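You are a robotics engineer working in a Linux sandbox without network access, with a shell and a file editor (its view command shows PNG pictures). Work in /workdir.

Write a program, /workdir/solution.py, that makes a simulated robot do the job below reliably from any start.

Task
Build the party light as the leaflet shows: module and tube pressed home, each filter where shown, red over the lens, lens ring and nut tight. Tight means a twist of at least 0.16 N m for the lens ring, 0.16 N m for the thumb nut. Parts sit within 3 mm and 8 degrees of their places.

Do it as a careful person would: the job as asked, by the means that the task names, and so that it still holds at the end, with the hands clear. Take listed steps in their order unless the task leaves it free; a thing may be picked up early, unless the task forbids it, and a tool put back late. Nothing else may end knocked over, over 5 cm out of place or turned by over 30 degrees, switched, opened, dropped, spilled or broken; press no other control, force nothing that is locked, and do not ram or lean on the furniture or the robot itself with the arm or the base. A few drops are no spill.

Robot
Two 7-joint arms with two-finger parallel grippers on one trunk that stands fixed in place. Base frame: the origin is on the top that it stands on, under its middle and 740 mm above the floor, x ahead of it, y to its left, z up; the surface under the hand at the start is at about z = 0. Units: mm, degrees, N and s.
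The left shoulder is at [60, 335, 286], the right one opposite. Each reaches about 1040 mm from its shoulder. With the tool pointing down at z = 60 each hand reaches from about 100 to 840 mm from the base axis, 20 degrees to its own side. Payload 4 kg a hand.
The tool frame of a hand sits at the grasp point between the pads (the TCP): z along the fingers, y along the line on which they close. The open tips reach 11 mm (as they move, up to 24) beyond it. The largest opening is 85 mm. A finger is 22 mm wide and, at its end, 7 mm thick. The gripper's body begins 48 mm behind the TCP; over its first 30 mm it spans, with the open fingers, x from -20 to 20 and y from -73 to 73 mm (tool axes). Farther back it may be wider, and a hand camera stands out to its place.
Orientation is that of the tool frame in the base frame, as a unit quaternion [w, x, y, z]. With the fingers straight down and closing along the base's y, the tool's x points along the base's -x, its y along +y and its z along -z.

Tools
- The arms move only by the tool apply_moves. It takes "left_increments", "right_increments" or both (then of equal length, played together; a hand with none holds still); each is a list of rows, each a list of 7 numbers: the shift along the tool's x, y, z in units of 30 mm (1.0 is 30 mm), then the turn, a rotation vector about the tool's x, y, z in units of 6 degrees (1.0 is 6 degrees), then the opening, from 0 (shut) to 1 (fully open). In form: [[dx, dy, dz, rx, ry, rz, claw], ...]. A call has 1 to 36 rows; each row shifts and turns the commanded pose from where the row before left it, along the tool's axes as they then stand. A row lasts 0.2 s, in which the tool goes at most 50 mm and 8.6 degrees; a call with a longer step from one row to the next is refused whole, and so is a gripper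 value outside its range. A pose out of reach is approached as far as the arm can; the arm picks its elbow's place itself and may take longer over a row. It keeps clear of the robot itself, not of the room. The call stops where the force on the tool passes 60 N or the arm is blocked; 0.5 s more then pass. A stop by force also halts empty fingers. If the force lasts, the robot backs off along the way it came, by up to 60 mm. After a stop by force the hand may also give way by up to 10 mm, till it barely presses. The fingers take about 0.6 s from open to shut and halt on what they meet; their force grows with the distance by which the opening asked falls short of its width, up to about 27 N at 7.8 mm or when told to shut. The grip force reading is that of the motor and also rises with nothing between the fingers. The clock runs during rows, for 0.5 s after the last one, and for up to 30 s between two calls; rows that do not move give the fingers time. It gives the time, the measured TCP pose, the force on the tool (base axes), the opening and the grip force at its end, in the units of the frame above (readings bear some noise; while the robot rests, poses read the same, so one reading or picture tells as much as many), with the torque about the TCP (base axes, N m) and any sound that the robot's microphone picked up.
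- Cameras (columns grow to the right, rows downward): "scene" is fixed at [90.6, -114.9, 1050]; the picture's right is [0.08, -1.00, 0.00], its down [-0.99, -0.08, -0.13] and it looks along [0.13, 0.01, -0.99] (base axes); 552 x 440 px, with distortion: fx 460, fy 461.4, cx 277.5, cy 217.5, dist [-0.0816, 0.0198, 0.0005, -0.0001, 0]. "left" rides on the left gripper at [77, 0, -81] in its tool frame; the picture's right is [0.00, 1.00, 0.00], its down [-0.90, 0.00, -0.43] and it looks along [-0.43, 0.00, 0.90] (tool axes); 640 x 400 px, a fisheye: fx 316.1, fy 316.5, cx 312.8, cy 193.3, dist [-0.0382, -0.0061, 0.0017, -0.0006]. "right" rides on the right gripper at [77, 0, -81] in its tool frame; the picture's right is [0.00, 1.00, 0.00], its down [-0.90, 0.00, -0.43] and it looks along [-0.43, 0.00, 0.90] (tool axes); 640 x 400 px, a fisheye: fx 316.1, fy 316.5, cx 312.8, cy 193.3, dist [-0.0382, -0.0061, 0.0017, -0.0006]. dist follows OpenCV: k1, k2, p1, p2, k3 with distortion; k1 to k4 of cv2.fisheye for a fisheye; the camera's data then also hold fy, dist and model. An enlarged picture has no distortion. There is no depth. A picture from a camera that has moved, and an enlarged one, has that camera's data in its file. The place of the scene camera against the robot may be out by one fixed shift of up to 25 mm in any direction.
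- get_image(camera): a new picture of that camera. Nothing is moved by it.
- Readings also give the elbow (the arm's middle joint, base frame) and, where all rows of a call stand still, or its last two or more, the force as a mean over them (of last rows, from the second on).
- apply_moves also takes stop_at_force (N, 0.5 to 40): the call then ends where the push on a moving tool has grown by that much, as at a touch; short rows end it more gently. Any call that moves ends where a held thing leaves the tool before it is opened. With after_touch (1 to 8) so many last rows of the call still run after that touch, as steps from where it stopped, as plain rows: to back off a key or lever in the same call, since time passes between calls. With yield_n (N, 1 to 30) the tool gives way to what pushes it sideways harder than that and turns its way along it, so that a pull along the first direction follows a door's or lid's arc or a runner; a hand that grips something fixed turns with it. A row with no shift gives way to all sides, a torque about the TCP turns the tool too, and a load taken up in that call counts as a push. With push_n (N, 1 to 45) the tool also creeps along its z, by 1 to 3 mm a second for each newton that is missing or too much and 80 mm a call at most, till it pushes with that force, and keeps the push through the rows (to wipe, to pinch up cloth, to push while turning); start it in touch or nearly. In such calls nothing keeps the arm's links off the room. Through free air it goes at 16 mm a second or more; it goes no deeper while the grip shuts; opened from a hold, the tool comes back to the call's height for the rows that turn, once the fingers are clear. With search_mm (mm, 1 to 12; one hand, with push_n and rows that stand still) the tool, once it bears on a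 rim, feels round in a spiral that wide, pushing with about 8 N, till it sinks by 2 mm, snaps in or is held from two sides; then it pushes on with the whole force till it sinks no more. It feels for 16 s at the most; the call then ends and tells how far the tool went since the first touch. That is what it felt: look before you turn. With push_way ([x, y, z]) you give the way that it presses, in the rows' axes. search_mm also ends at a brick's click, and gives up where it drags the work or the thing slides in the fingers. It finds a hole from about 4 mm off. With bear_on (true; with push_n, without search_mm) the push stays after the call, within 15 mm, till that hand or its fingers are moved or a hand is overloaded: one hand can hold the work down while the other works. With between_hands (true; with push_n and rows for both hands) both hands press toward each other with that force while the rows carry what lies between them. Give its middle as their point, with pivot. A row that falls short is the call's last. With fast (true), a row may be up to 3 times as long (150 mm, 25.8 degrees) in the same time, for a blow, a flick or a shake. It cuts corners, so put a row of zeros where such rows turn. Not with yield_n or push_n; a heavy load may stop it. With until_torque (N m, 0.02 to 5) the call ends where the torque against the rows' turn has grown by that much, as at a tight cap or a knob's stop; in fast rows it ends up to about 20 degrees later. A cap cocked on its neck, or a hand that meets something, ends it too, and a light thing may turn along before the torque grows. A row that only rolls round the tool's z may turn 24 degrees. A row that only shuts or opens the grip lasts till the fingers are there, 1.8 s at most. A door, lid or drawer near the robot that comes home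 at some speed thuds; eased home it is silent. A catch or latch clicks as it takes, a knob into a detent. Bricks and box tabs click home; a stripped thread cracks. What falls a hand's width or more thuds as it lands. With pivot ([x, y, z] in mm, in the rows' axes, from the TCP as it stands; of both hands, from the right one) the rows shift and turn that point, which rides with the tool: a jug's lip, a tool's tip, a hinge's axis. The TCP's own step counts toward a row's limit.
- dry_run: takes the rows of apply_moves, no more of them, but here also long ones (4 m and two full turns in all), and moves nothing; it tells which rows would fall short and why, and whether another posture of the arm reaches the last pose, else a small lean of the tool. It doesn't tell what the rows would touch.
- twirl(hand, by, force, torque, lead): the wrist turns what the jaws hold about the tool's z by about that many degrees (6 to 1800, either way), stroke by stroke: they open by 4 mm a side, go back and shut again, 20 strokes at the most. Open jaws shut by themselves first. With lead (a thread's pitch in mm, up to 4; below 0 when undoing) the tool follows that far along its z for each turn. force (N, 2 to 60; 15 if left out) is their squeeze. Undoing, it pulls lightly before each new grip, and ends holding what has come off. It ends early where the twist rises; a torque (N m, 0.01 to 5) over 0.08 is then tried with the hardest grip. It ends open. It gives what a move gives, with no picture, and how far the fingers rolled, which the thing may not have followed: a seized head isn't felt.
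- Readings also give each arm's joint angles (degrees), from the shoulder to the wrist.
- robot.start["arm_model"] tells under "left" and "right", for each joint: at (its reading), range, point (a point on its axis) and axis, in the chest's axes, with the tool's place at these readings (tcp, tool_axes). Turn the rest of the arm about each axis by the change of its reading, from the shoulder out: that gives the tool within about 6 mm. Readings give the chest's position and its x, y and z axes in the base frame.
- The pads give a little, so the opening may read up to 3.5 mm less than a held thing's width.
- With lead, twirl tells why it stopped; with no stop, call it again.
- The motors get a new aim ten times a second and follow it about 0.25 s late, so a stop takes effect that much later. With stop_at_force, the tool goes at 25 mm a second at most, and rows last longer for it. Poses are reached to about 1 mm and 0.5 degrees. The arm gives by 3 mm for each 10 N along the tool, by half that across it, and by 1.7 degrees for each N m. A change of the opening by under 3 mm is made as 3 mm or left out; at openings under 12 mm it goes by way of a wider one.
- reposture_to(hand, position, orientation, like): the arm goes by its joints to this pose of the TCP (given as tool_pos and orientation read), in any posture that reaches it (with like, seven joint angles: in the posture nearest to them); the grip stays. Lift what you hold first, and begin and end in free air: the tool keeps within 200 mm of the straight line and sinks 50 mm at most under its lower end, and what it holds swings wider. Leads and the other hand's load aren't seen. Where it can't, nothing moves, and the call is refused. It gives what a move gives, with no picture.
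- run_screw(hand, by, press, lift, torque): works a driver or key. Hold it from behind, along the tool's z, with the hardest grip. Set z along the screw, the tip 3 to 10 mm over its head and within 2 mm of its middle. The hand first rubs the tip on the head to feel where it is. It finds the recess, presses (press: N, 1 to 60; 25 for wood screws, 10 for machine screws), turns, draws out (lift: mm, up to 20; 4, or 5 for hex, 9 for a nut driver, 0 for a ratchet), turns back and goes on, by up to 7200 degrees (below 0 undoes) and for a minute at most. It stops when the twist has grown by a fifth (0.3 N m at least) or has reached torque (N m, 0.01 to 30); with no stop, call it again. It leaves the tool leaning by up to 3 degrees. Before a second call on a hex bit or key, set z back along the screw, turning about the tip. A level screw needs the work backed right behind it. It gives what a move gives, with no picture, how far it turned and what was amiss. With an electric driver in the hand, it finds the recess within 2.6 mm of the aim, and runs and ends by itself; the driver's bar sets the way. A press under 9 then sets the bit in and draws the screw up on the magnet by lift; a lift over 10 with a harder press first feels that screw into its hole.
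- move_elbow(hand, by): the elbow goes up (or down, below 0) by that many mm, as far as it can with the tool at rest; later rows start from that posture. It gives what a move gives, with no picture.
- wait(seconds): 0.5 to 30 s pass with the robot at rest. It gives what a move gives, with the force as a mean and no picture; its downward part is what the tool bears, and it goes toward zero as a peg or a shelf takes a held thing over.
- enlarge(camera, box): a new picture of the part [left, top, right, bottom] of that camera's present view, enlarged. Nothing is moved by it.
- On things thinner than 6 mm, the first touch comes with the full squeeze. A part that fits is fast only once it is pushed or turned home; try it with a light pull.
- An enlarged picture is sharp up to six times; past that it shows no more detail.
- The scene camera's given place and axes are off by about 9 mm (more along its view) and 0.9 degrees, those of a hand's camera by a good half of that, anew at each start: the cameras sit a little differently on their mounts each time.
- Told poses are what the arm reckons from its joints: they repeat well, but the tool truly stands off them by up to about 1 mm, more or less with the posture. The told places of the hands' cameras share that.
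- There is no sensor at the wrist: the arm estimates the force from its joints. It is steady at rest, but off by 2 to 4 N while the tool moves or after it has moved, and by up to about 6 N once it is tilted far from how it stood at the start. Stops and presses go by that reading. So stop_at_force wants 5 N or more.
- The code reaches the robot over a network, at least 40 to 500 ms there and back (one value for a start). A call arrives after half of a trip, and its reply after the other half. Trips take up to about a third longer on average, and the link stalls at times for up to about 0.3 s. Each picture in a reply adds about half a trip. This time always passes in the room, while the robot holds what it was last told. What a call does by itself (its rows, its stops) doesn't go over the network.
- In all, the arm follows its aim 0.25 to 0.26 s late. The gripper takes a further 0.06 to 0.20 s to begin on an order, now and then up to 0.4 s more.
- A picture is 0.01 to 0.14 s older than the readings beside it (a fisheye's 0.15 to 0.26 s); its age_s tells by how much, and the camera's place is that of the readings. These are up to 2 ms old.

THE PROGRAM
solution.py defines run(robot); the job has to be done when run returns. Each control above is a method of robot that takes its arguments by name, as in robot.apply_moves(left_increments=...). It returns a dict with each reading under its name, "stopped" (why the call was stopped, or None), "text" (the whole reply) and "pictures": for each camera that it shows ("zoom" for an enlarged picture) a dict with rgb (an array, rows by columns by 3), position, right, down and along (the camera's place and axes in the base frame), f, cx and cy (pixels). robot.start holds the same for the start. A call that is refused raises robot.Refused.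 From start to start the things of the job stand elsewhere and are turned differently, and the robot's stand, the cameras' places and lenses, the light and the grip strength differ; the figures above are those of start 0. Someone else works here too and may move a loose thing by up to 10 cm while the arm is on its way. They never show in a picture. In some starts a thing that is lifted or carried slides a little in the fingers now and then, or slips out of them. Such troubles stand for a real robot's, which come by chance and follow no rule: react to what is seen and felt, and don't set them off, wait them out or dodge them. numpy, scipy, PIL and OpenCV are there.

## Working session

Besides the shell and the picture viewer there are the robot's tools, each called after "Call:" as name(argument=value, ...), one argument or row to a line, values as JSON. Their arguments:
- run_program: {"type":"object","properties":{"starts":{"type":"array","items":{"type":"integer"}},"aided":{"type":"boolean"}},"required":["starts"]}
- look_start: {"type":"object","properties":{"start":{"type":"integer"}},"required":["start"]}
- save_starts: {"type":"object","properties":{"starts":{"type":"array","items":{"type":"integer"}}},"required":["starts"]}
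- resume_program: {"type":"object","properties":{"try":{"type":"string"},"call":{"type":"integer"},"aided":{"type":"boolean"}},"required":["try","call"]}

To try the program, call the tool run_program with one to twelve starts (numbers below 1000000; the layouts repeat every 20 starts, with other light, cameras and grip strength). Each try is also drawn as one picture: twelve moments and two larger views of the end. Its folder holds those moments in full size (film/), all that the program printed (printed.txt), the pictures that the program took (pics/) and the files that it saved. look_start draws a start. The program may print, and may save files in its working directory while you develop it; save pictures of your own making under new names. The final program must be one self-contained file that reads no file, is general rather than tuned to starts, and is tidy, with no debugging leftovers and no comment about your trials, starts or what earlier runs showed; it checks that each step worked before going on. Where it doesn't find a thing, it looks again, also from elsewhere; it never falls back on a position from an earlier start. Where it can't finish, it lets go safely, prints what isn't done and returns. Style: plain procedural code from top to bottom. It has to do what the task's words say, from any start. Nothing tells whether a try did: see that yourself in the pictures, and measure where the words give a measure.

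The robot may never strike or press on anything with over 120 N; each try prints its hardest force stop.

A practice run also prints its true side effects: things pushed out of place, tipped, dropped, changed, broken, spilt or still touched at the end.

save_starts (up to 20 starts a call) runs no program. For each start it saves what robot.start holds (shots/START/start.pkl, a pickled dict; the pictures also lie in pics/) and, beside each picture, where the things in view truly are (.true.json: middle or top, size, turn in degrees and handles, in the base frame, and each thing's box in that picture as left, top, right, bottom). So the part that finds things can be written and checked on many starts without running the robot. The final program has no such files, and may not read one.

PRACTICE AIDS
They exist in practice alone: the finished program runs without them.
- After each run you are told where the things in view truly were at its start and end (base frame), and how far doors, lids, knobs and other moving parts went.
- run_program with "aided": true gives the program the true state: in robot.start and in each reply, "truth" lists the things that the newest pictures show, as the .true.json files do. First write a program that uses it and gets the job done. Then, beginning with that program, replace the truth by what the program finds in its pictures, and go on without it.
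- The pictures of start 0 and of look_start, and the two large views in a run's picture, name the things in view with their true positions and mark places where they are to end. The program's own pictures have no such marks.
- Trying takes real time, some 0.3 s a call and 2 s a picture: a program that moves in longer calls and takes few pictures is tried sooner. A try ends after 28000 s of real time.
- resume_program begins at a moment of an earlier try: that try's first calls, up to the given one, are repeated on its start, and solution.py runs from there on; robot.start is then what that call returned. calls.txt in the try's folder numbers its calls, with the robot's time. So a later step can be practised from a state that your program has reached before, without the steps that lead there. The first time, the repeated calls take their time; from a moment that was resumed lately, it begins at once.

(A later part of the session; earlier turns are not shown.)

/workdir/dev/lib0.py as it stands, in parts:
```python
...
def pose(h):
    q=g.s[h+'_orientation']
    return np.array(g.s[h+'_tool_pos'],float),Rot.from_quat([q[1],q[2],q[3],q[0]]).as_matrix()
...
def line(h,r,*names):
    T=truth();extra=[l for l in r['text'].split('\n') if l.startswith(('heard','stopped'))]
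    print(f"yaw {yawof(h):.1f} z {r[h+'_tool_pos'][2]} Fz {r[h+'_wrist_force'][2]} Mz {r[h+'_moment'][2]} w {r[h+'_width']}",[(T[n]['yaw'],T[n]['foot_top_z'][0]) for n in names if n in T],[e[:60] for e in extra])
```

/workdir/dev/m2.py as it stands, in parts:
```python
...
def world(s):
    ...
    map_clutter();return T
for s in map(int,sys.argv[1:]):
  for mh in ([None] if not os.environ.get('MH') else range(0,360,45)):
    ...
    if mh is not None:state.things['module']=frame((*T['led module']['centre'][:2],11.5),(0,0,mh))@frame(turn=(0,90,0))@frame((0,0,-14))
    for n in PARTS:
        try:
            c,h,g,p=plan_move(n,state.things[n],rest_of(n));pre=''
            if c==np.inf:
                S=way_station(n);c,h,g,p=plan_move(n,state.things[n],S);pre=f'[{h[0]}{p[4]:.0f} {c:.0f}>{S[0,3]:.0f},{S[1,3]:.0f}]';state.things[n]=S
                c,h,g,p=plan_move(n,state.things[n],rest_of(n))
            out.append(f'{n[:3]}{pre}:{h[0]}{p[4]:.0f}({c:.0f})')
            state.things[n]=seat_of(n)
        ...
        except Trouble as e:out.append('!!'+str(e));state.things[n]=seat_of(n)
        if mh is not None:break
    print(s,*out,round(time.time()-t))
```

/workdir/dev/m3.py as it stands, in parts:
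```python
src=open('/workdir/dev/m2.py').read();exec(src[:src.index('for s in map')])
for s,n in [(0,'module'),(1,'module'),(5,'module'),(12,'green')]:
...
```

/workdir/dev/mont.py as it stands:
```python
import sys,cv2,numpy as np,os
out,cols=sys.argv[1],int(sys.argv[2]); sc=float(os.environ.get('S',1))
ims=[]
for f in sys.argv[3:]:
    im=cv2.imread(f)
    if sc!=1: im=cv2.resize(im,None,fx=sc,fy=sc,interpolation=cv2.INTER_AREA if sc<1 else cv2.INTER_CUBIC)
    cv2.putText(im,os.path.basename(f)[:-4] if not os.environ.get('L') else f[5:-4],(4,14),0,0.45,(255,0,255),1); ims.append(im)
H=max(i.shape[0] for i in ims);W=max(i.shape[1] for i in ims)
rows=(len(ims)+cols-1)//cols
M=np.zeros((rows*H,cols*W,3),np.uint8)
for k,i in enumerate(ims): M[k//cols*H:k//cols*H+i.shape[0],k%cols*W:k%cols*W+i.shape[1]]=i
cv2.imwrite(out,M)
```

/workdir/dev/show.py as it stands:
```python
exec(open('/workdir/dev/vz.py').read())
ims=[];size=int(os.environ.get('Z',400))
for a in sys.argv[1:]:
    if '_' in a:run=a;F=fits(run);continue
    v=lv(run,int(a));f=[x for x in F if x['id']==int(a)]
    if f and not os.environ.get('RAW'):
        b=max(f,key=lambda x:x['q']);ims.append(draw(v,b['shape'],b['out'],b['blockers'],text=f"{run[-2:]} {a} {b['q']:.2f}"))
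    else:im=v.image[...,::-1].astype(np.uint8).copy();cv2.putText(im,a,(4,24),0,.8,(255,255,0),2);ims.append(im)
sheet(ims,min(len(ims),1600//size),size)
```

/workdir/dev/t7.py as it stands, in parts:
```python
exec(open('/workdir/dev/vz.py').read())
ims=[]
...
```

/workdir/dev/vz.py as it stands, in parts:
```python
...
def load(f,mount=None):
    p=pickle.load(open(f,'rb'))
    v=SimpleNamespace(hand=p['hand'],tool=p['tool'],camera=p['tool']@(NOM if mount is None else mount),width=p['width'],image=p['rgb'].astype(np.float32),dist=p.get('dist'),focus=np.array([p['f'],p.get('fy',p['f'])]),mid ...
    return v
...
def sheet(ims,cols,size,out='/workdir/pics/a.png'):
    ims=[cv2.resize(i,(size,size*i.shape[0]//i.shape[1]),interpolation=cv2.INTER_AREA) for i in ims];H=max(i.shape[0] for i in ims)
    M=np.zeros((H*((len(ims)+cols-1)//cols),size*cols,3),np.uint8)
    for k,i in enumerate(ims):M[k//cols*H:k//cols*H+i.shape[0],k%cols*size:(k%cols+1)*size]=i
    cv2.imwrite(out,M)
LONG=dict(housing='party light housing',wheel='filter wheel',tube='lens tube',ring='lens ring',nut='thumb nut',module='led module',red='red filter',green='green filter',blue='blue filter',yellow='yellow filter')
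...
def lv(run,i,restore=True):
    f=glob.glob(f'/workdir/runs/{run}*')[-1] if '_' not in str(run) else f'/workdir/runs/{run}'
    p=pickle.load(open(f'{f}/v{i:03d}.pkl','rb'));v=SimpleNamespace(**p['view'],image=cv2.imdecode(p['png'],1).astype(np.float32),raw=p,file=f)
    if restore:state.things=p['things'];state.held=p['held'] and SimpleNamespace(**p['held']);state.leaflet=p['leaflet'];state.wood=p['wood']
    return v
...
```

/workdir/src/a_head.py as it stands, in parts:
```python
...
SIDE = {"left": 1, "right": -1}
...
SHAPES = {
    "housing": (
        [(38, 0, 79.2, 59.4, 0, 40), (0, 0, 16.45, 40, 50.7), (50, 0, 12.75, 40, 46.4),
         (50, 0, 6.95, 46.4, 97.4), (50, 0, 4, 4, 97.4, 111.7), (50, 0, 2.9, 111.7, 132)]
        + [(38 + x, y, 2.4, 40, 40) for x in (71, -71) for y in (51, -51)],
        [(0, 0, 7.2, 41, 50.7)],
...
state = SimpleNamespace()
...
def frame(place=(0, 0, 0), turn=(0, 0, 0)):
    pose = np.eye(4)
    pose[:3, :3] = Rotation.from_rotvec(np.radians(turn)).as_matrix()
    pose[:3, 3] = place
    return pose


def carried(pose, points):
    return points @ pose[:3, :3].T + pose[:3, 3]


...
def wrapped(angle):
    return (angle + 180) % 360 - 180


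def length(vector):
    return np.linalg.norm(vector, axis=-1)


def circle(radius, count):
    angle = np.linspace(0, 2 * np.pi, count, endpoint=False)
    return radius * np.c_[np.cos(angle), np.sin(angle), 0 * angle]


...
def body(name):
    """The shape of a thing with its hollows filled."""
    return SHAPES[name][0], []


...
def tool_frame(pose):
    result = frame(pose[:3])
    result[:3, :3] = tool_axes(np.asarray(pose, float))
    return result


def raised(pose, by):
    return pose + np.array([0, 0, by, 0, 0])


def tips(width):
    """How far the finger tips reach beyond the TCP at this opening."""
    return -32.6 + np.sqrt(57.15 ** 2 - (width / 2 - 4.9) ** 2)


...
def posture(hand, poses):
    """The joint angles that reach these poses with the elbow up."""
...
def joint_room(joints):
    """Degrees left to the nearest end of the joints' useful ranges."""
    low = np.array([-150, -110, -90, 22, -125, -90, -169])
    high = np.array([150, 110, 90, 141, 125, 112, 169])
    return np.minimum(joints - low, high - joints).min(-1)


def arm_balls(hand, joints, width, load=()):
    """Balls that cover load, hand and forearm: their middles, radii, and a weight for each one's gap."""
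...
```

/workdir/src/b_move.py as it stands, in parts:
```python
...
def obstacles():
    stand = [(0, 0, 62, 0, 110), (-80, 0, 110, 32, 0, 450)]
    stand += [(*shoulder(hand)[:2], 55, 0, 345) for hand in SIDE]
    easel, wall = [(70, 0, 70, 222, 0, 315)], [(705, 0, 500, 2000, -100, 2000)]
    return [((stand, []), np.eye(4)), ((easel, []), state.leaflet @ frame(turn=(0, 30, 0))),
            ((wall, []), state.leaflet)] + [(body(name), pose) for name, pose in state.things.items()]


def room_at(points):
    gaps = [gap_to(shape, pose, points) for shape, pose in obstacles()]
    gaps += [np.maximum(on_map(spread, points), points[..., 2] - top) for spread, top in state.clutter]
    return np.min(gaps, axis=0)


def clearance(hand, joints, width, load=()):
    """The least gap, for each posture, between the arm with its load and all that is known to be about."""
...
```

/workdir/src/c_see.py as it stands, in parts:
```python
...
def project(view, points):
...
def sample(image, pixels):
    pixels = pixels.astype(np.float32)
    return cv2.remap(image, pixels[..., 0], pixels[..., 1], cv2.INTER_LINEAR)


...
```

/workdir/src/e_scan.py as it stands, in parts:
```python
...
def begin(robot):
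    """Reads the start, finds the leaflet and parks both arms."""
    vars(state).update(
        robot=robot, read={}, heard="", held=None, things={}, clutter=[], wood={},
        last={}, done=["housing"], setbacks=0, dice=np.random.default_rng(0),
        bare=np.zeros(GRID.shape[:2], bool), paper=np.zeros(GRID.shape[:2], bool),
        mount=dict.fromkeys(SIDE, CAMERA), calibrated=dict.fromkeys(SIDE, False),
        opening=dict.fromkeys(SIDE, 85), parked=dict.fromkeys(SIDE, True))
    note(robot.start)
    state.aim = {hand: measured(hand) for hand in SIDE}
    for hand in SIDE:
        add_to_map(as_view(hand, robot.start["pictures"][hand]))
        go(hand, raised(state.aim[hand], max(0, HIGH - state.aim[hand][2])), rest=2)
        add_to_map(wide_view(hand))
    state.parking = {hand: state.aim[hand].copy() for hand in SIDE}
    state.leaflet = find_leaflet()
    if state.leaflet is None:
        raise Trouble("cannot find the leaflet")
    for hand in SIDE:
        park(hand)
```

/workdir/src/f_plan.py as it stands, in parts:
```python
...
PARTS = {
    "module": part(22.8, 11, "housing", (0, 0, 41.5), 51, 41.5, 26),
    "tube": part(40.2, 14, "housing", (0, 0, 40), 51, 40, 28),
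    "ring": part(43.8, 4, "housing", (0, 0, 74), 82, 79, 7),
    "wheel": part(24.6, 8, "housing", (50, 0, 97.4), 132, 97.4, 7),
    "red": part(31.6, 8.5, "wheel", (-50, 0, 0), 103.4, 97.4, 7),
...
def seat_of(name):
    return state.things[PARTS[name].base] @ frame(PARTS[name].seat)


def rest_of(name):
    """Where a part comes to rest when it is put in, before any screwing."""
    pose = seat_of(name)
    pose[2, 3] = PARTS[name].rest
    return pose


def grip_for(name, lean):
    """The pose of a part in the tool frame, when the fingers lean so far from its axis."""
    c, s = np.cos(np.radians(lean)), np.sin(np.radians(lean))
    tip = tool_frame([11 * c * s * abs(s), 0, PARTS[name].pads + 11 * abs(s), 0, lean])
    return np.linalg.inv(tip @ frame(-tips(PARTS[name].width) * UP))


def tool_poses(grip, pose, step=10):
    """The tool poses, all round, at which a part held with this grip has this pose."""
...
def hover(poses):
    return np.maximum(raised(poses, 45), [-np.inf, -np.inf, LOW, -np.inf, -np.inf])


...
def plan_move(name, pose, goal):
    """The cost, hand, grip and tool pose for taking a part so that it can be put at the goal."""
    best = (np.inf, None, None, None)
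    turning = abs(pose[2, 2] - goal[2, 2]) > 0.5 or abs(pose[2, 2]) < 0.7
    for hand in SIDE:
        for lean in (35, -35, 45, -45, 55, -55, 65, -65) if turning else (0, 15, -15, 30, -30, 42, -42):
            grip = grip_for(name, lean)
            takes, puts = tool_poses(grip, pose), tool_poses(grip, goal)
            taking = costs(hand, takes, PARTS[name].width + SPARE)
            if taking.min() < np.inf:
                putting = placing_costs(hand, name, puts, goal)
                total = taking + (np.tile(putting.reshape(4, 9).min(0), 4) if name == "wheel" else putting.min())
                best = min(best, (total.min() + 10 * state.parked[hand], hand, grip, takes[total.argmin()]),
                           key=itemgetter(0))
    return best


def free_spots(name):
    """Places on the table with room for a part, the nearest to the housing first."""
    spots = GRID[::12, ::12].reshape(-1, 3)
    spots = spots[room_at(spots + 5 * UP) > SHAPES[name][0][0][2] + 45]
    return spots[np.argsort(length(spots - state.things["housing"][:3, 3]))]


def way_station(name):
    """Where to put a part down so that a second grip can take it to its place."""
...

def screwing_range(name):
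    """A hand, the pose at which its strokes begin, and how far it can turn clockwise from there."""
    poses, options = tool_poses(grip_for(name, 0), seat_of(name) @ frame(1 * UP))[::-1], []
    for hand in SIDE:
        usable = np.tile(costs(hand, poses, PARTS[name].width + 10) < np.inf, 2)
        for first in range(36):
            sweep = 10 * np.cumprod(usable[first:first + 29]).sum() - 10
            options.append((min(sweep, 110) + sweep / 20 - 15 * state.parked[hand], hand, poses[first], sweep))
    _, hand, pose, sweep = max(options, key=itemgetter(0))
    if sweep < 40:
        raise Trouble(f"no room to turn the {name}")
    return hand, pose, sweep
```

View /workdir/pics/a.png

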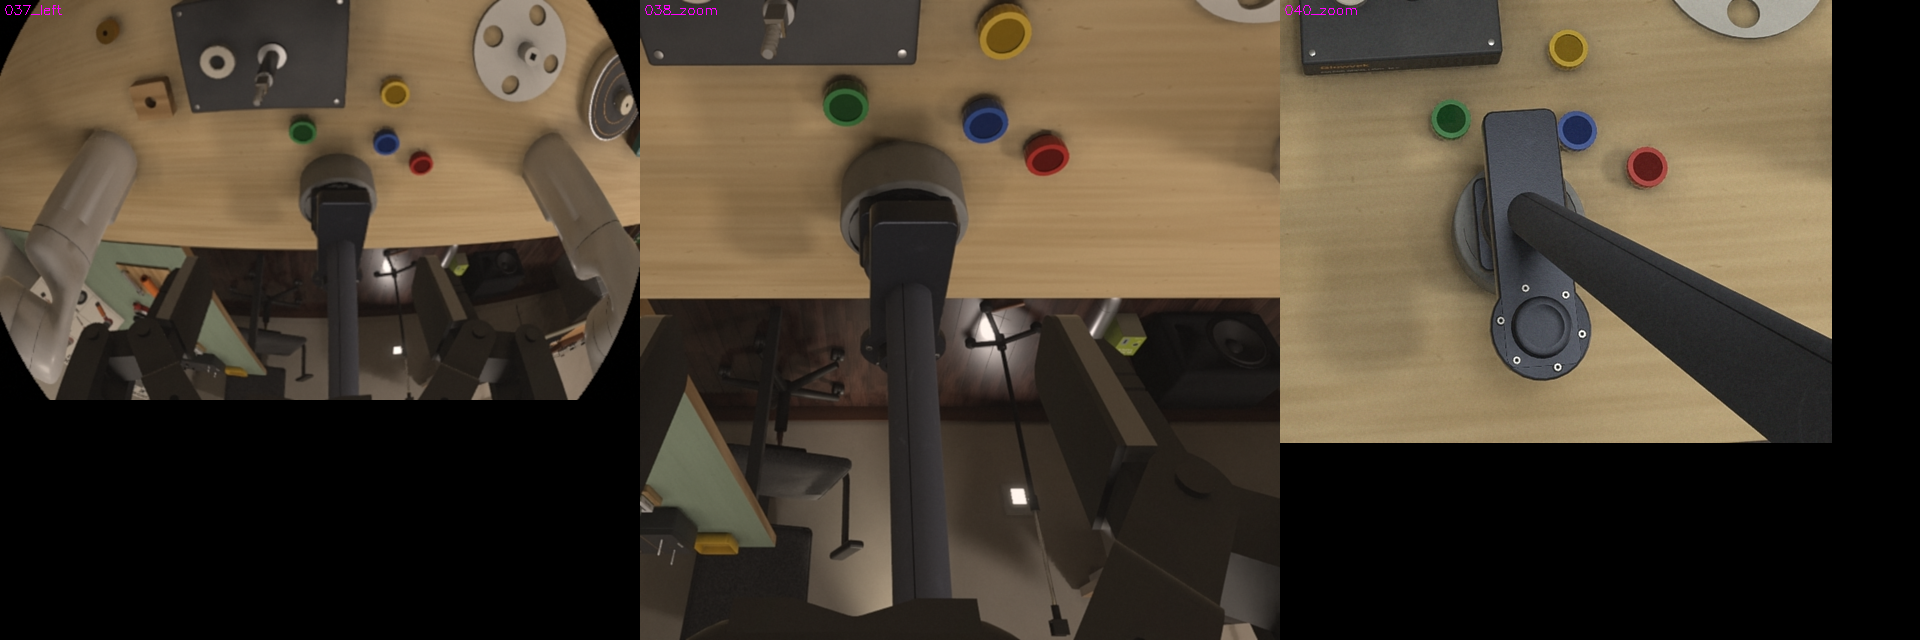

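```bash
cd /workdir && cat > dev/t8.py <<'E'
import json,numpy as np
np.set_printoptions(precision=1,suppress=True)
def cam(f):
    j=json.load(open(f'runs/027_start12/pics/{f}.json'));return j
A,B=cam('038_zoom'),cam('040_zoom');print(A);print(B)
def ray(j,p):
    d=np.array(j['right'])*(p[0]-j['cx'])/j['f']+np.array(j['down'])*(p[1]-j['cy'])/j['f']+np.array(j['along']);return np.array(j['position']),d/np.linalg.norm(d)
def tri(p,q):
    (a,u),(b,v)=ray(A,(p[0]-640,p[1])),ray(B,(q[0]-1280,q[1]))
    t=np.linalg.lstsq(np.c_[u,-v],b-a,rcond=None)[0];return a+t[0]*u,b+t[1]*v
for n,p,q in [('green',(845,105),(1450,119)),('blue',(985,124),(1577,131)),('red',(1047,157),(1647,167)),('cornerL',(872,208),(1484,114)),('cornerR',(954,208),(1554,111)),('pole front',(908,286),(1528,194))]:print(n,*tri(p,q))
E
python3 dev/t8.py
```

```text
{'position': [290.1, 30.6, 311.2], 'right': [0.0, -1.0, 0.0005], 'down': [-0.6996, 0.0004, 0.7145], 'along': [-0.7145, -0.0004, -0.6996], 'f': 512.0, 'cx': 222.0, 'cy': 206.0, 'age_s': 0.171}
{'position': [-161.2, 113.3, 1016.0], 'right': [-0.0546, -0.9985, 0.0], 'down': [-0.9379, 0.0513, -0.343], 'along': [0.3425, -0.0187, -0.9393], 'f': 1272.9, 'cx': 109.2, 'cy': -7.8, 'age_s': 0.07}
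green [90.2 41.9 19.7] [91.1 50.6 19.4]
blue [ 76.  -54.9  21.9] [ 75.3 -50.1  21. ]
red [  44.5 -106.6   20. ] [  43.6 -102.9   19. ]
cornerL [ 72.9  24.6 100.2] [73.2 30.2 99.8]
cornerR [ 72.8 -24.  100.1] [ 72.6 -21.8  99.8]
pole front [ 10.   -0.1 111.3] [  9.9   4.5 110.8]
```

```bash
cd /workdir && python3 - <<'E'
import re
def sub(f,a,b):
    s=open(f).read();assert s.count(a)==1,(f,a,s.count(a));open(f,'w').write(s.replace(a,b))
sub('src/b_move.py','''    stand = [(0, 0, 62, 0, 110), (-80, 0, 110, 32, 0, 450)]
''','''    stand = [(0, 0, 52, 0, 90), (-10, 0, 86, 28, 80, 103), (-88, 0, 102, 30, 0, 450)]
''')
sub('src/b_move.py','''((wall, []), state.leaflet)] + [(body(name), pose) for name, pose in state.things.items()]''',
'''((wall, []), state.leaflet)] + [(body(name), pose) for name, pose in [*state.things.items(), *state.coming]]''')
sub('src/e_scan.py','things={}, clutter=[]','things={}, coming=[], clutter=[]')
sub('src/f_plan.py','''    return state.things[PARTS[name].base] @ frame(PARTS[name].seat)
''','''    base = PARTS[name].base
    return (state.things[base] if base in state.done else seat_of(base)) @ frame(PARTS[name].seat)
''')
sub('src/f_plan.py','''    tip = tool_frame([11 * c * s * abs(s), 0, PARTS[name].pads + 11 * abs(s), 0, lean])
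''','''    height = PARTS[name].pads + 11 * abs(s) if c > -0.3 else SHAPES[name][0][-1][-1] - 3 - 11 * abs(s)
    tip = tool_frame([8 * s * abs(s), 0, height, 0, lean])
''')
sub('src/f_plan.py','''    turning = abs(pose[2, 2] - goal[2, 2]) > 0.5 or abs(pose[2, 2]) < 0.7
    for hand in SIDE:
        for lean in (35, -35, 45, -45, 55, -55, 65, -65) if turning else (0, 15, -15, 30, -30, 42, -42):
''','''    tilts = 90 - 90 * np.round([pose[2, 2], goal[2, 2]])
    extras = (0, 15, -15, 30, -30, 42, -42) if tilts[0] == tilts[1] else (0, 10, -10, 20, -20)
    for hand in SIDE:
        for lean in {wrapped(sign * (tilts.mean() + extra)) for sign in (1, -1) for extra in extras}:
''')
sub('src/f_plan.py','''    return spots[np.argsort(length(spots - state.things["housing"][:3, 3]))]
''','''    spots = spots[length((spots - seat_of("wheel")[:3, 3])[:, :2]) > 150]
    return spots[np.argsort(length(spots - state.things["housing"][:3, 3]))]
''')
sub('src/f_plan.py','''def screwing_range(name):''','''def gets_shut_in(name):
    """Whether a part on the table will be out of reach once the wheel is on."""
    state.coming = [("wheel", seat_of("wheel"))]
    cost = plan_move(name, state.things[name], rest_of(name))[0]
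    state.coming = []
    return cost == np.inf


def screwing_range(name):''')
s=open('dev/m2.py').read()
s=s.replace("""    for n in PARTS:
        try:
""","""    for n in PARTS:
        try:
            if n=='wheel':
                for m in list(PARTS)[4:]:
                    if gets_shut_in(m):
                        S=way_station(m);c,h,g,p=plan_move(m,state.things[m],S);out.append(f'<{m} {h[0]}{p[4]:.0f} {c:.0f}>{S[0,3]:.0f},{S[1,3]:.0f}>');state.things[m]=S
""").replace("        if mh is not None:break","        state.done.append(n)\n        if mh is not None:break")
open('dev/m2.py','w').write(s)
E
(python3 dev/m2.py $(seq 0 9) > /tmp/a.txt &  python3 dev/m2.py $(seq 10 19) > /tmp/b.txt; wait); cat /tmp/a.txt /tmp/b.txt
```

```text
0 mod[r0 -124>356,-149]:l35(-29) tub:l0(-92) rin:r0(-111) lsw100 whe:r-15(-64) red:l0(-112) yel:l0(-112) blu:l0(-112) gre:l0(-106) nut:r0(-111) lsw280 3
1 mod[r0 -77>66,148]:r55(2) tub:r0(-92) rin:l0(-107) lsw100 whe:r0(-101) red:l0(-95) yel:l0(-111) blu:l0(-112) gre:l0(-112) nut:r0(-112) lsw280 5
2 mod:r45(-23) tub:l0(-92) rin:r0(-112) lsw100 whe:r0(-101) red:l0(-112) yel:l0(-112) blu:l-30(-55) gre:r0(-112) nut:l0(-111) lsw280 1
3 mod:l35(-15) tub:r-15(-66) rin:l0(-106) lsw100 whe:r0(-101) red:l0(-109) yel:r0(-112) blu:r0(-112) gre:r0(-88) nut:r0(-112) lsw280 1
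4 mod:r35(-0) tub:r0(-92) rin:l0(-112) lsw100 whe:r0(-101) red:r0(-106) yel:l0(-112) blu:l0(-110) gre:r15(-85) nut:r0(-112) lsw280 1
5 mod[l0 -111>411,180]:l35(-22) tub:r0(-92) rin:r0(-112) lsw100 whe:l0(-101) red:l-15(-85) yel:l0(-112) blu:r0(-112) gre:r0(-112) nut:r0(-112) lsw280 2
6 mod:r55(12) tub:r0(-92) rin:r0(-112) lsw100 whe:r0(-91) red:l-15(-78) yel:r0(-112) blu:l0(-112) gre:r-15(-75) nut:l0(-108) lsw280 1
7 mod:r25(-27) tub:r-15(-81) rin:l0(-107) lsw100 whe:l0(-100) red:l0(-112) yel:l15(-85) blu:l0(-112) gre:l0(-112) nut:r0(-105) lsw280 1
8 mod[l15 -75>315,-220]:r35(2) tub:l0(-92) rin:r0(-104) lsw100 whe:r0(-92) red:l-15(-66) yel:l0(-111) blu:l0(-97) gre:r0(-109) nut:r0(-112) lsw280 3
9 mod:l-45(-10) tub:r0(-92) rin:r-15(-81) lsw100 whe:l0(-87) red:l-15(-81) yel:l-30(-56) blu:l0(-112) gre:l0(-112) nut:r0(-112) lsw280 1
10 mod[r-15 -90>363,-268]:r35(-12) tub:l-15(-66) rin:l0(-112) lsw100 whe:r15(-54) red:l30(-57) yel:r-30(-31) blu:l0(-103) gre:l0(-112) nut:l0(-112) lsw280 3
11 mod:l25(-19) tub:l0(-80) rin:r0(-112) lsw100 whe:r0(-101) red:r-15(-85) yel:l0(-99) blu:l0(-112) gre:r0(-112) nut:l-42(-20) lsw280 1
12 mod:r45(-3) tub:r0(-92) rin:r0(-112) lsw100 !!cannot reach the green red:l15(-75) yel:l0(-102) blu:l-15(-81) !!cannot reach the green nut:r0(-112) lsw280 6
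13 mod:r35(-26) tub:l0(-86) rin:r0(-99) lsw100 whe:l0(-101) red:l0(-112) yel:l-30(-53) blu:l0(-102) gre:l0(-112) nut:r0(-112) lsw280 1
14 mod[r-42 -6>285,-348]:l35(-29) tub:l0(-92) rin:r0(-112) lsw100 whe:r0(-90) red:r0(-112) yel:r0(-102) blu:l0(-112) gre:r0(-112) nut:r0(-109) lsw280 5
15 !!cannot reach the module tub:r0(-89) rin:r0(-110) lsw100 whe:r0(-80) red:l0(-112) yel:l0(-112) blu:l0(-112) gre:l0(-105) nut:l0(-111) lsw280 21
16 mod:l35(-20) tub:r0(-74) rin:r-15(-57) rsw100 whe:r0(-101) red:r-15(-72) yel:r0(-112) blu:r0(-112) gre:r0(-107) nut:r-15(-70) rsw280 1
17 mod:l35(-24) tub:r0(-92) rin:r0(-112) lsw100 whe:r0(-96) red:l0(-112) yel:l0(-112) blu:r0(-112) gre:r0(-112) nut:l0(-110) lsw280 1
18 mod[r0 -115>390,148]:r45(-26) tub:l0(-92) rin:r0(-100) lsw100 whe:l0(-101) red:l0(-112) yel:l0(-112) blu:l0(-112) gre:r0(-112) nut:r0(-112) lsw280 2
19 mod[l0 -99>66,-140]:l55(-2) tub:r-15(-78) rin:r0(-112) lsw100 whe:r0(-101) red:r0(-112) yel:l0(-105) blu:l0(-112) gre:r-15(-78) nut:r0(-106) lsw280 6
```

```bash
cd /workdir && cat > dev/m3.py <<'E'
src=open('/workdir/dev/m2.py').read();exec(src[:src.index('for s in map')])
for s,n,leans in [(15,'module',(90,75,60,45,105,120,-90,-75,-60,-45,-105,-120)),(12,'green',(0,10,20,30,40,-10,-20,-30,-40))]:
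    T=world(s);print(s,{k:T[v]['centre'][:2] for k,v in LONG.items()},T[LONG[n]]['yaw'],T['leaflet'])
    if n=='green':
        for m in('module','tube','ring'):state.things[m]=seat_of(m)
    for h in SIDE:
        for lean in leans:
            g=grip_for(n,lean);P=tool_poses(g,state.things[n]);J=posture(h,P)
            gap=clearance(h,posture(h,raised(P,8)),PARTS[n].width+14);r=np.minimum(joint_room(J),joint_room(posture(h,hover(P))))
            k=[i for i in range(len(P)) if abs(P[i,4])<70];k=max(k,key=lambda i:min(gap[i],r[i]))
            mid,rad,w=arm_balls(h,posture(h,raised(P[k:k+1],8)),PARTS[n].width+14);j=np.argmin((np.minimum(room_at(mid),mid[...,2])-rad)*w)
            print('  ',h,lean,P[k].round(),J[k].round(),'room %.0f gap %.0f'%(r[k],gap[k]),mid[0,j].round(),rad[j])
E
python3 dev/m3.py
```

```text
15 {'housing': [245.0, -80.0], 'wheel': [353.0, -322.0], 'tube': [175.0, 150.0], 'ring': [309.0, 242.0], 'nut': [349.0, 5.0], 'module': [145.0, -132.0], 'red': [113.0, -194.0], 'green': [300.0, 108.0], 'blue': [393.0, -96.0], 'yellow': [205.0, -304.0]} 86.0 {'name': 'leaflet', 'centre': [551.0, 29.0, 133.0], 'size': [420.0, 193.0, 265.0], 'yaw': -87.0, 'tilt': 0, 'foot_top_z': [0.0, 265.0], 'box': [6, 130, 504, 415]}
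   left 90 [ 146. -124.   28.   86.    0.] [  79.   42.    0.  103.    0.   34. -165.] room 4 gap 1 [ 175. -122.   39.] 10.0
   left 75 [ 146. -118.   27.   86.  -15.] [  76.   38.    0.  120.  -30.    9. -133.] room 12 gap -0 [ 176. -116.   37.] 10.0
   left 60 [ 146. -113.   26.   86.  -30.] [  71.   40.    0.  134. -152.   25.   -6.] room -27 gap -1 [ 176. -110.   35.] 10.0
   left 45 [ 147. -110.   25.   86.  -45.] [  65.   52.    0.  144. -157.   60.    9.] room -32 gap -6 [185. -95.  50.] 16.0
   left 105 [ 145. -131.   27.   86.   15.] [  82.   51.    0.   85.    4.   59. -170.] room -1 gap 2 [ 175. -130.   39.] 10.0
   left 120 [ 144. -144.   26.   86.   30.] [  83.   63.    0.   62.    5.   84. -171.] room -2 gap -29 [ 133. -298.  303.] 46.0
   left -90 [ 146. -124.   28.  266.    0.] [ 79.  42.   0. 103.   0.  34.  15.] room 38 gap 1 [ 175. -122.   39.] 10.0
   left -75 [ 146. -118.   27.  266.   15.] [ 76.  38.   0. 120. -30.   9.  47.] room 21 gap -0 [ 176. -116.   37.] 10.0
   left -60 [ 146. -113.   26.  266.   30.] [  71.   40.    0.  134. -152.   25.  174.] room -27 gap -1 [ 176. -110.   35.] 10.0
   left -45 [ 147. -110.   25.  266.   45.] [  65.   52.    0.  144. -157.   60. -171.] room -32 gap -6 [185. -95.  50.] 16.0
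   left -105 [ 145. -131.   27.  266.  -15.] [82. 51.  0. 85.  4. 59. 10.] room 31 gap 2 [ 175. -130.   39.] 10.0
   left -120 [ 144. -144.   26.  266.  -30.] [83. 63.  0. 62.  5. 84.  9.] room 9 gap -29 [ 133. -298.  303.] 46.0
   right 90 [ 146. -124.   28.   86.    0.] [ 67.  30.   0. 148.   0.   3.  19.] room -7 gap 1 [ 175. -122.   39.] 10.0
   right 75 [ 146. -118.   27.   86.  -15.] [ 73.  34.   0. 133.   8.  27.   6.] room 8 gap -0 [ 176. -116.   37.] 10.0
   right 60 [ 146. -113.   26.   86.  -30.] [ 75.  43.   0. 119.   7.  48.   4.] room 22 gap -1 [ 176. -110.   35.] 10.0
   right 45 [ 147. -110.   25.   86.  -45.] [ 77.  53.   0. 106.   7.  66.   4.] room 24 gap -6 [185. -95.  50.] 16.0
   right 105 [ 145. -131.   27.   86.   15.] [  56.   37.    0.  163. -167.   35. -162.] room -42 gap 2 [ 175. -130.   39.] 10.0
   right 120 [ 144. -144.   26.   86.   30.] [  24.   84.    0.  180. -153.   98. -117.] room -39 gap -29 [ 193. -135.   28.] 7.5
   right -90 [ 146. -124.   28.  266.    0.] [  67.   30.    0.  148.    0.    3. -161.] room -7 gap 1 [ 175. -122.   39.] 10.0
   right -75 [ 146. -118.   27.  266.   15.] [  73.   34.    0.  133.    8.   27. -174.] room -5 gap -0 [ 176. -116.   37.] 10.0
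   right -60 [ 146. -113.   26.  266.   30.] [  75.   43.    0.  119.    7.   48. -176.] room -7 gap -1 [ 176. -110.   35.] 10.0
   right -45 [ 147. -110.   25.  266.   45.] [  77.   53.    0.  106.    7.   66. -176.] room -7 gap -6 [185. -95.  50.] 16.0
   right -105 [ 145. -131.   27.  266.  -15.] [  56.   37.    0.  163. -167.   35.   18.] room -42 gap 2 [ 175. -130.   39.] 10.0
   right -120 [ 144. -144.   26.  266.  -30.] [  24.   84.    0.  180. -153.   98.   63.] room -39 gap -29 [ 193. -135.   28.] 7.5
12 {'housing': [197.0, 79.0], 'wheel': [218.0, -214.0], 'tube': [315.0, -65.0], 'ring': [317.0, 76.0], 'nut': [244.0, 257.0], 'module': [337.0, 250.0], 'red': [43.0, -108.0], 'green': [91.0, 43.0], 'blue': [76.0, -56.0], 'yellow': [144.0, -57.0]} 179.0 {'name': 'leaflet', 'centre': [514.0, 56.0, 133.0], 'size': [420.0, 193.0, 265.0], 'yaw': -89.0, 'tilt': 0, 'foot_top_z': [0.0, 265.0], 'box': [-12, 113, 267, 346]}
   left 0 [ 91.  43.  32. 399.   0.] [  84.   31.    0.  136.    0.   13. -123.] room 5 gap 1 [ 91.  43. 150.] 46.0
   left 10 [ 94.  45.  34. 219.  10.] [ 73.  30.   0. 141. -61.  11. 128.] room 0 gap 1 [109.  57. 150.] 46.0
   left 20 [ 98.  42.  34. 529.  20.] [ 65.  36.   0. 127. -31.  33. 154.] room 14 gap 7 [99. -1. 67.] 16.0
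   left 30 [ 99.  38.  34. 509.  30.] [ 65.  43.   0. 114. -21.  50. 164.] room 5 gap -1 [89. -5. 65.] 16.0
   left 40 [102.  39.  34. 519.  40.] [ 58.  49.   0. 110. -27.  58. 165.] room 4 gap 4 [168.  13. 126.] 46.0
   left -10 [ 94.  45.  34. 399. -10.] [ 73.  30.   0. 141. -61.  11. -52.] room 0 gap 1 [109.  57. 150.] 46.0
   left -20 [ 98.  40.  34. 339. -20.] [ 67.  37.   0. 124. -25.  36. -24.] room 17 gap -1 [91. -2. 67.] 16.0
   left -30 [ 99.  38.  34. 329. -30.] [ 65.  43.   0. 114. -21.  50. -16.] room 27 gap -1 [89. -5. 65.] 16.0
   left -40 [100.  35.  34. 319. -40.] [ 66.  51.   0. 103. -17.  65. -12.] room 26 gap 2 [100. -34.  95.] 22.0
   right 0 [ 91.  43.  32. 389.   0.] [ 85.  36.   0. 120.  -0.  24. -56.] room 21 gap 1 [ 91.  43. 150.] 46.0
   right 10 [ 94.  46.  34. 229.  10.] [ 81.  39.   0. 111.  -8.  38. 155.] room 14 gap 1 [106.  60. 150.] 46.0
   right 20 [ 98.  42.  34. 529.  20.] [ 68.  38.   0. 120. -39.  32. 136.] room 21 gap 7 [99. -1. 67.] 16.0
   right 30 [ 96.  51.  34. 239.  30.] [ 77.  52.   0.  90. -10.  68. 168.] room 1 gap -1 [128.  39.  44.] 10.0
   right 40 [102.  39.  34. 519.  40.] [ 53.  46.   0. 121. -60.  45. 162.] room 7 gap 4 [168.  13. 126.] 46.0
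   right -10 [ 92.  47.  34. 429. -10.] [ 83.  40.   0. 110.  -4.  40. -11.] room 31 gap 1 [ 99.  64. 150.] 46.0
   right -20 [ 91.  50.  34. 449. -20.] [86. 46.  0. 98.  1. 56.  2.] room 34 gap 5 [125.  55.  45.] 10.0
   right -30 [ 91.  53.  34. 449. -30.] [86. 53.  0. 87.  1. 70.  2.] room 22 gap 5 [125.  58.  44.] 10.0
   right -40 [100.  35.  34. 319. -40.] [ 51.  45.   0. 134. -91.  40.  -2.] room 7 gap 2 [100. -34.  95.] 22.0
```

```bash
cd /workdir && cat > dev/t9.py <<'E'
exec(open('/workdir/dev/vz.py').read())
ims=[]
for run,i in [('025_start11',26),('027_start12',4)]:
  v=lv(run,i)
  for X in (11,):
    y,z=np.meshgrid(np.arange(30,90,.1),np.arange(20,-60,-.1))
    P=np.stack([0*y+X,y,z],-1)
    im=sample(v.image,project(v,carried(v.tool,P)))
    im=np.clip(255*(im/255.)**.5,0,255).astype(np.uint8)[...,::-1].copy()
    for k in range(30,90,10):cv2.line(im,((k-30)*10,0),((k-30)*10,800),(0,255,0),1);cv2.putText(im,str(k),((k-30)*10+2,14),0,.5,(0,255,255),1)
    for k in range(20,-60,-10):cv2.line(im,(0,(20-k)*10),(600,(20-k)*10),(0,255,0),1);cv2.putText(im,str(k),(2,(20-k)*10+14),0,.5,(0,255,255),1)
    for yy,zz,r in [(3.8,3.5,3.8),(8,13,7.5),(11,26,10),(19,48,16)]:cv2.circle(im,(int((42.5+yy-30)*10),int((20-tips(85)+zz)*10)),int(r*10),(0,0,255),1)
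    ims.append(im)
sheet(ims,2,600)
E
python3 dev/t9.py
```

```text
(no output)
```

View /workdir/pics/a.png

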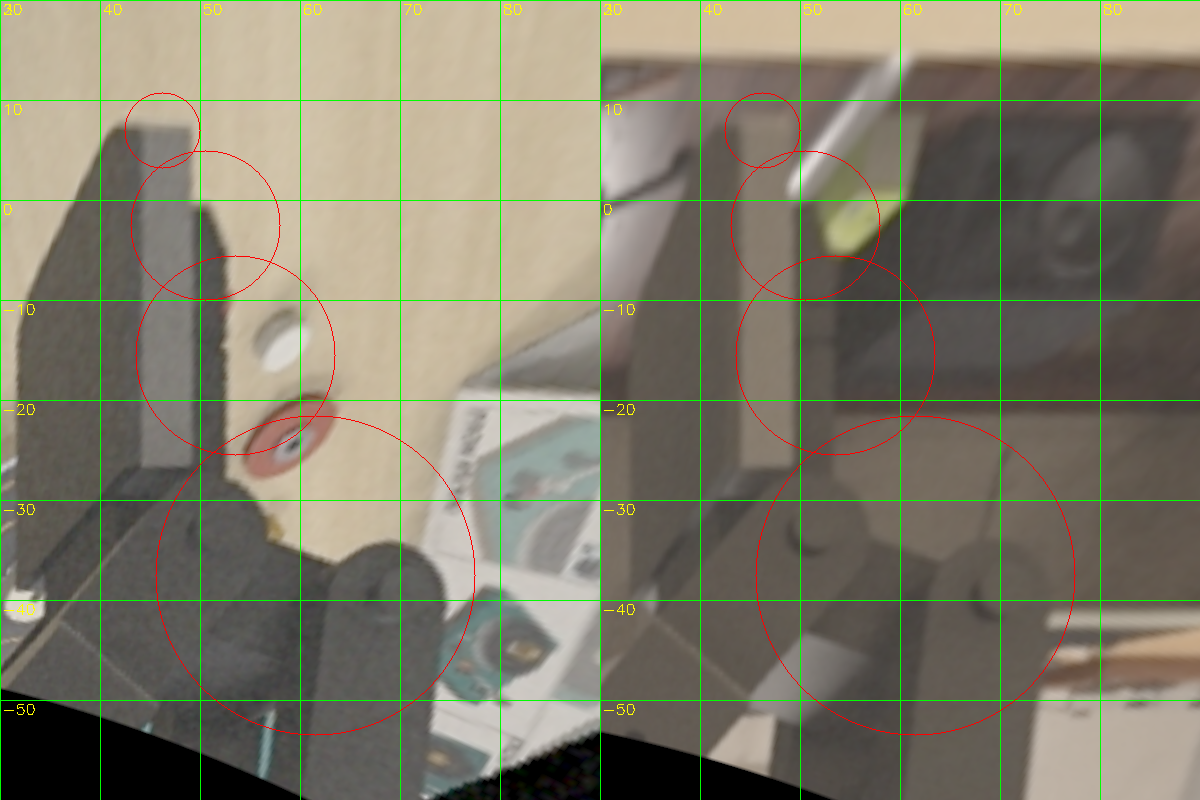

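```bash
cd /workdir && grep fit runs/027_start12/log.txt | sort -k13 | awk '{print $NF, $0}' | sort -r | head -3; Z=800 python3 dev/show.py 027_start12 3; cp pics/a.png pics/b.png; sed -i "s/\[('025_start11',26),('027_start12',4)\]/[('027_start12',5),('027_start12',4)]/" dev/t9.py; python3 dev/t9.py;  S=1 python3 dev/mont.py pics/a.png 2 pics/a.png pics/b.png
```

```text
0.82   67.5   fit 3 pads [183.   30.9 257.6] moved [ 1.1 -0.   1. ] [-0.1 -0.1  0.1] q 0.82
0.80   67.5   fit 3 pads [183.   31.  257.7] moved [-2.7  0.6  1.6] [-0.2 -0.2  0.2] q 0.80
0.79   67.5   fit 3 pads [183.   31.  257.7] moved [-1.1  0.  -1.1] [-0.  -0.1  0.1] q 0.79
```

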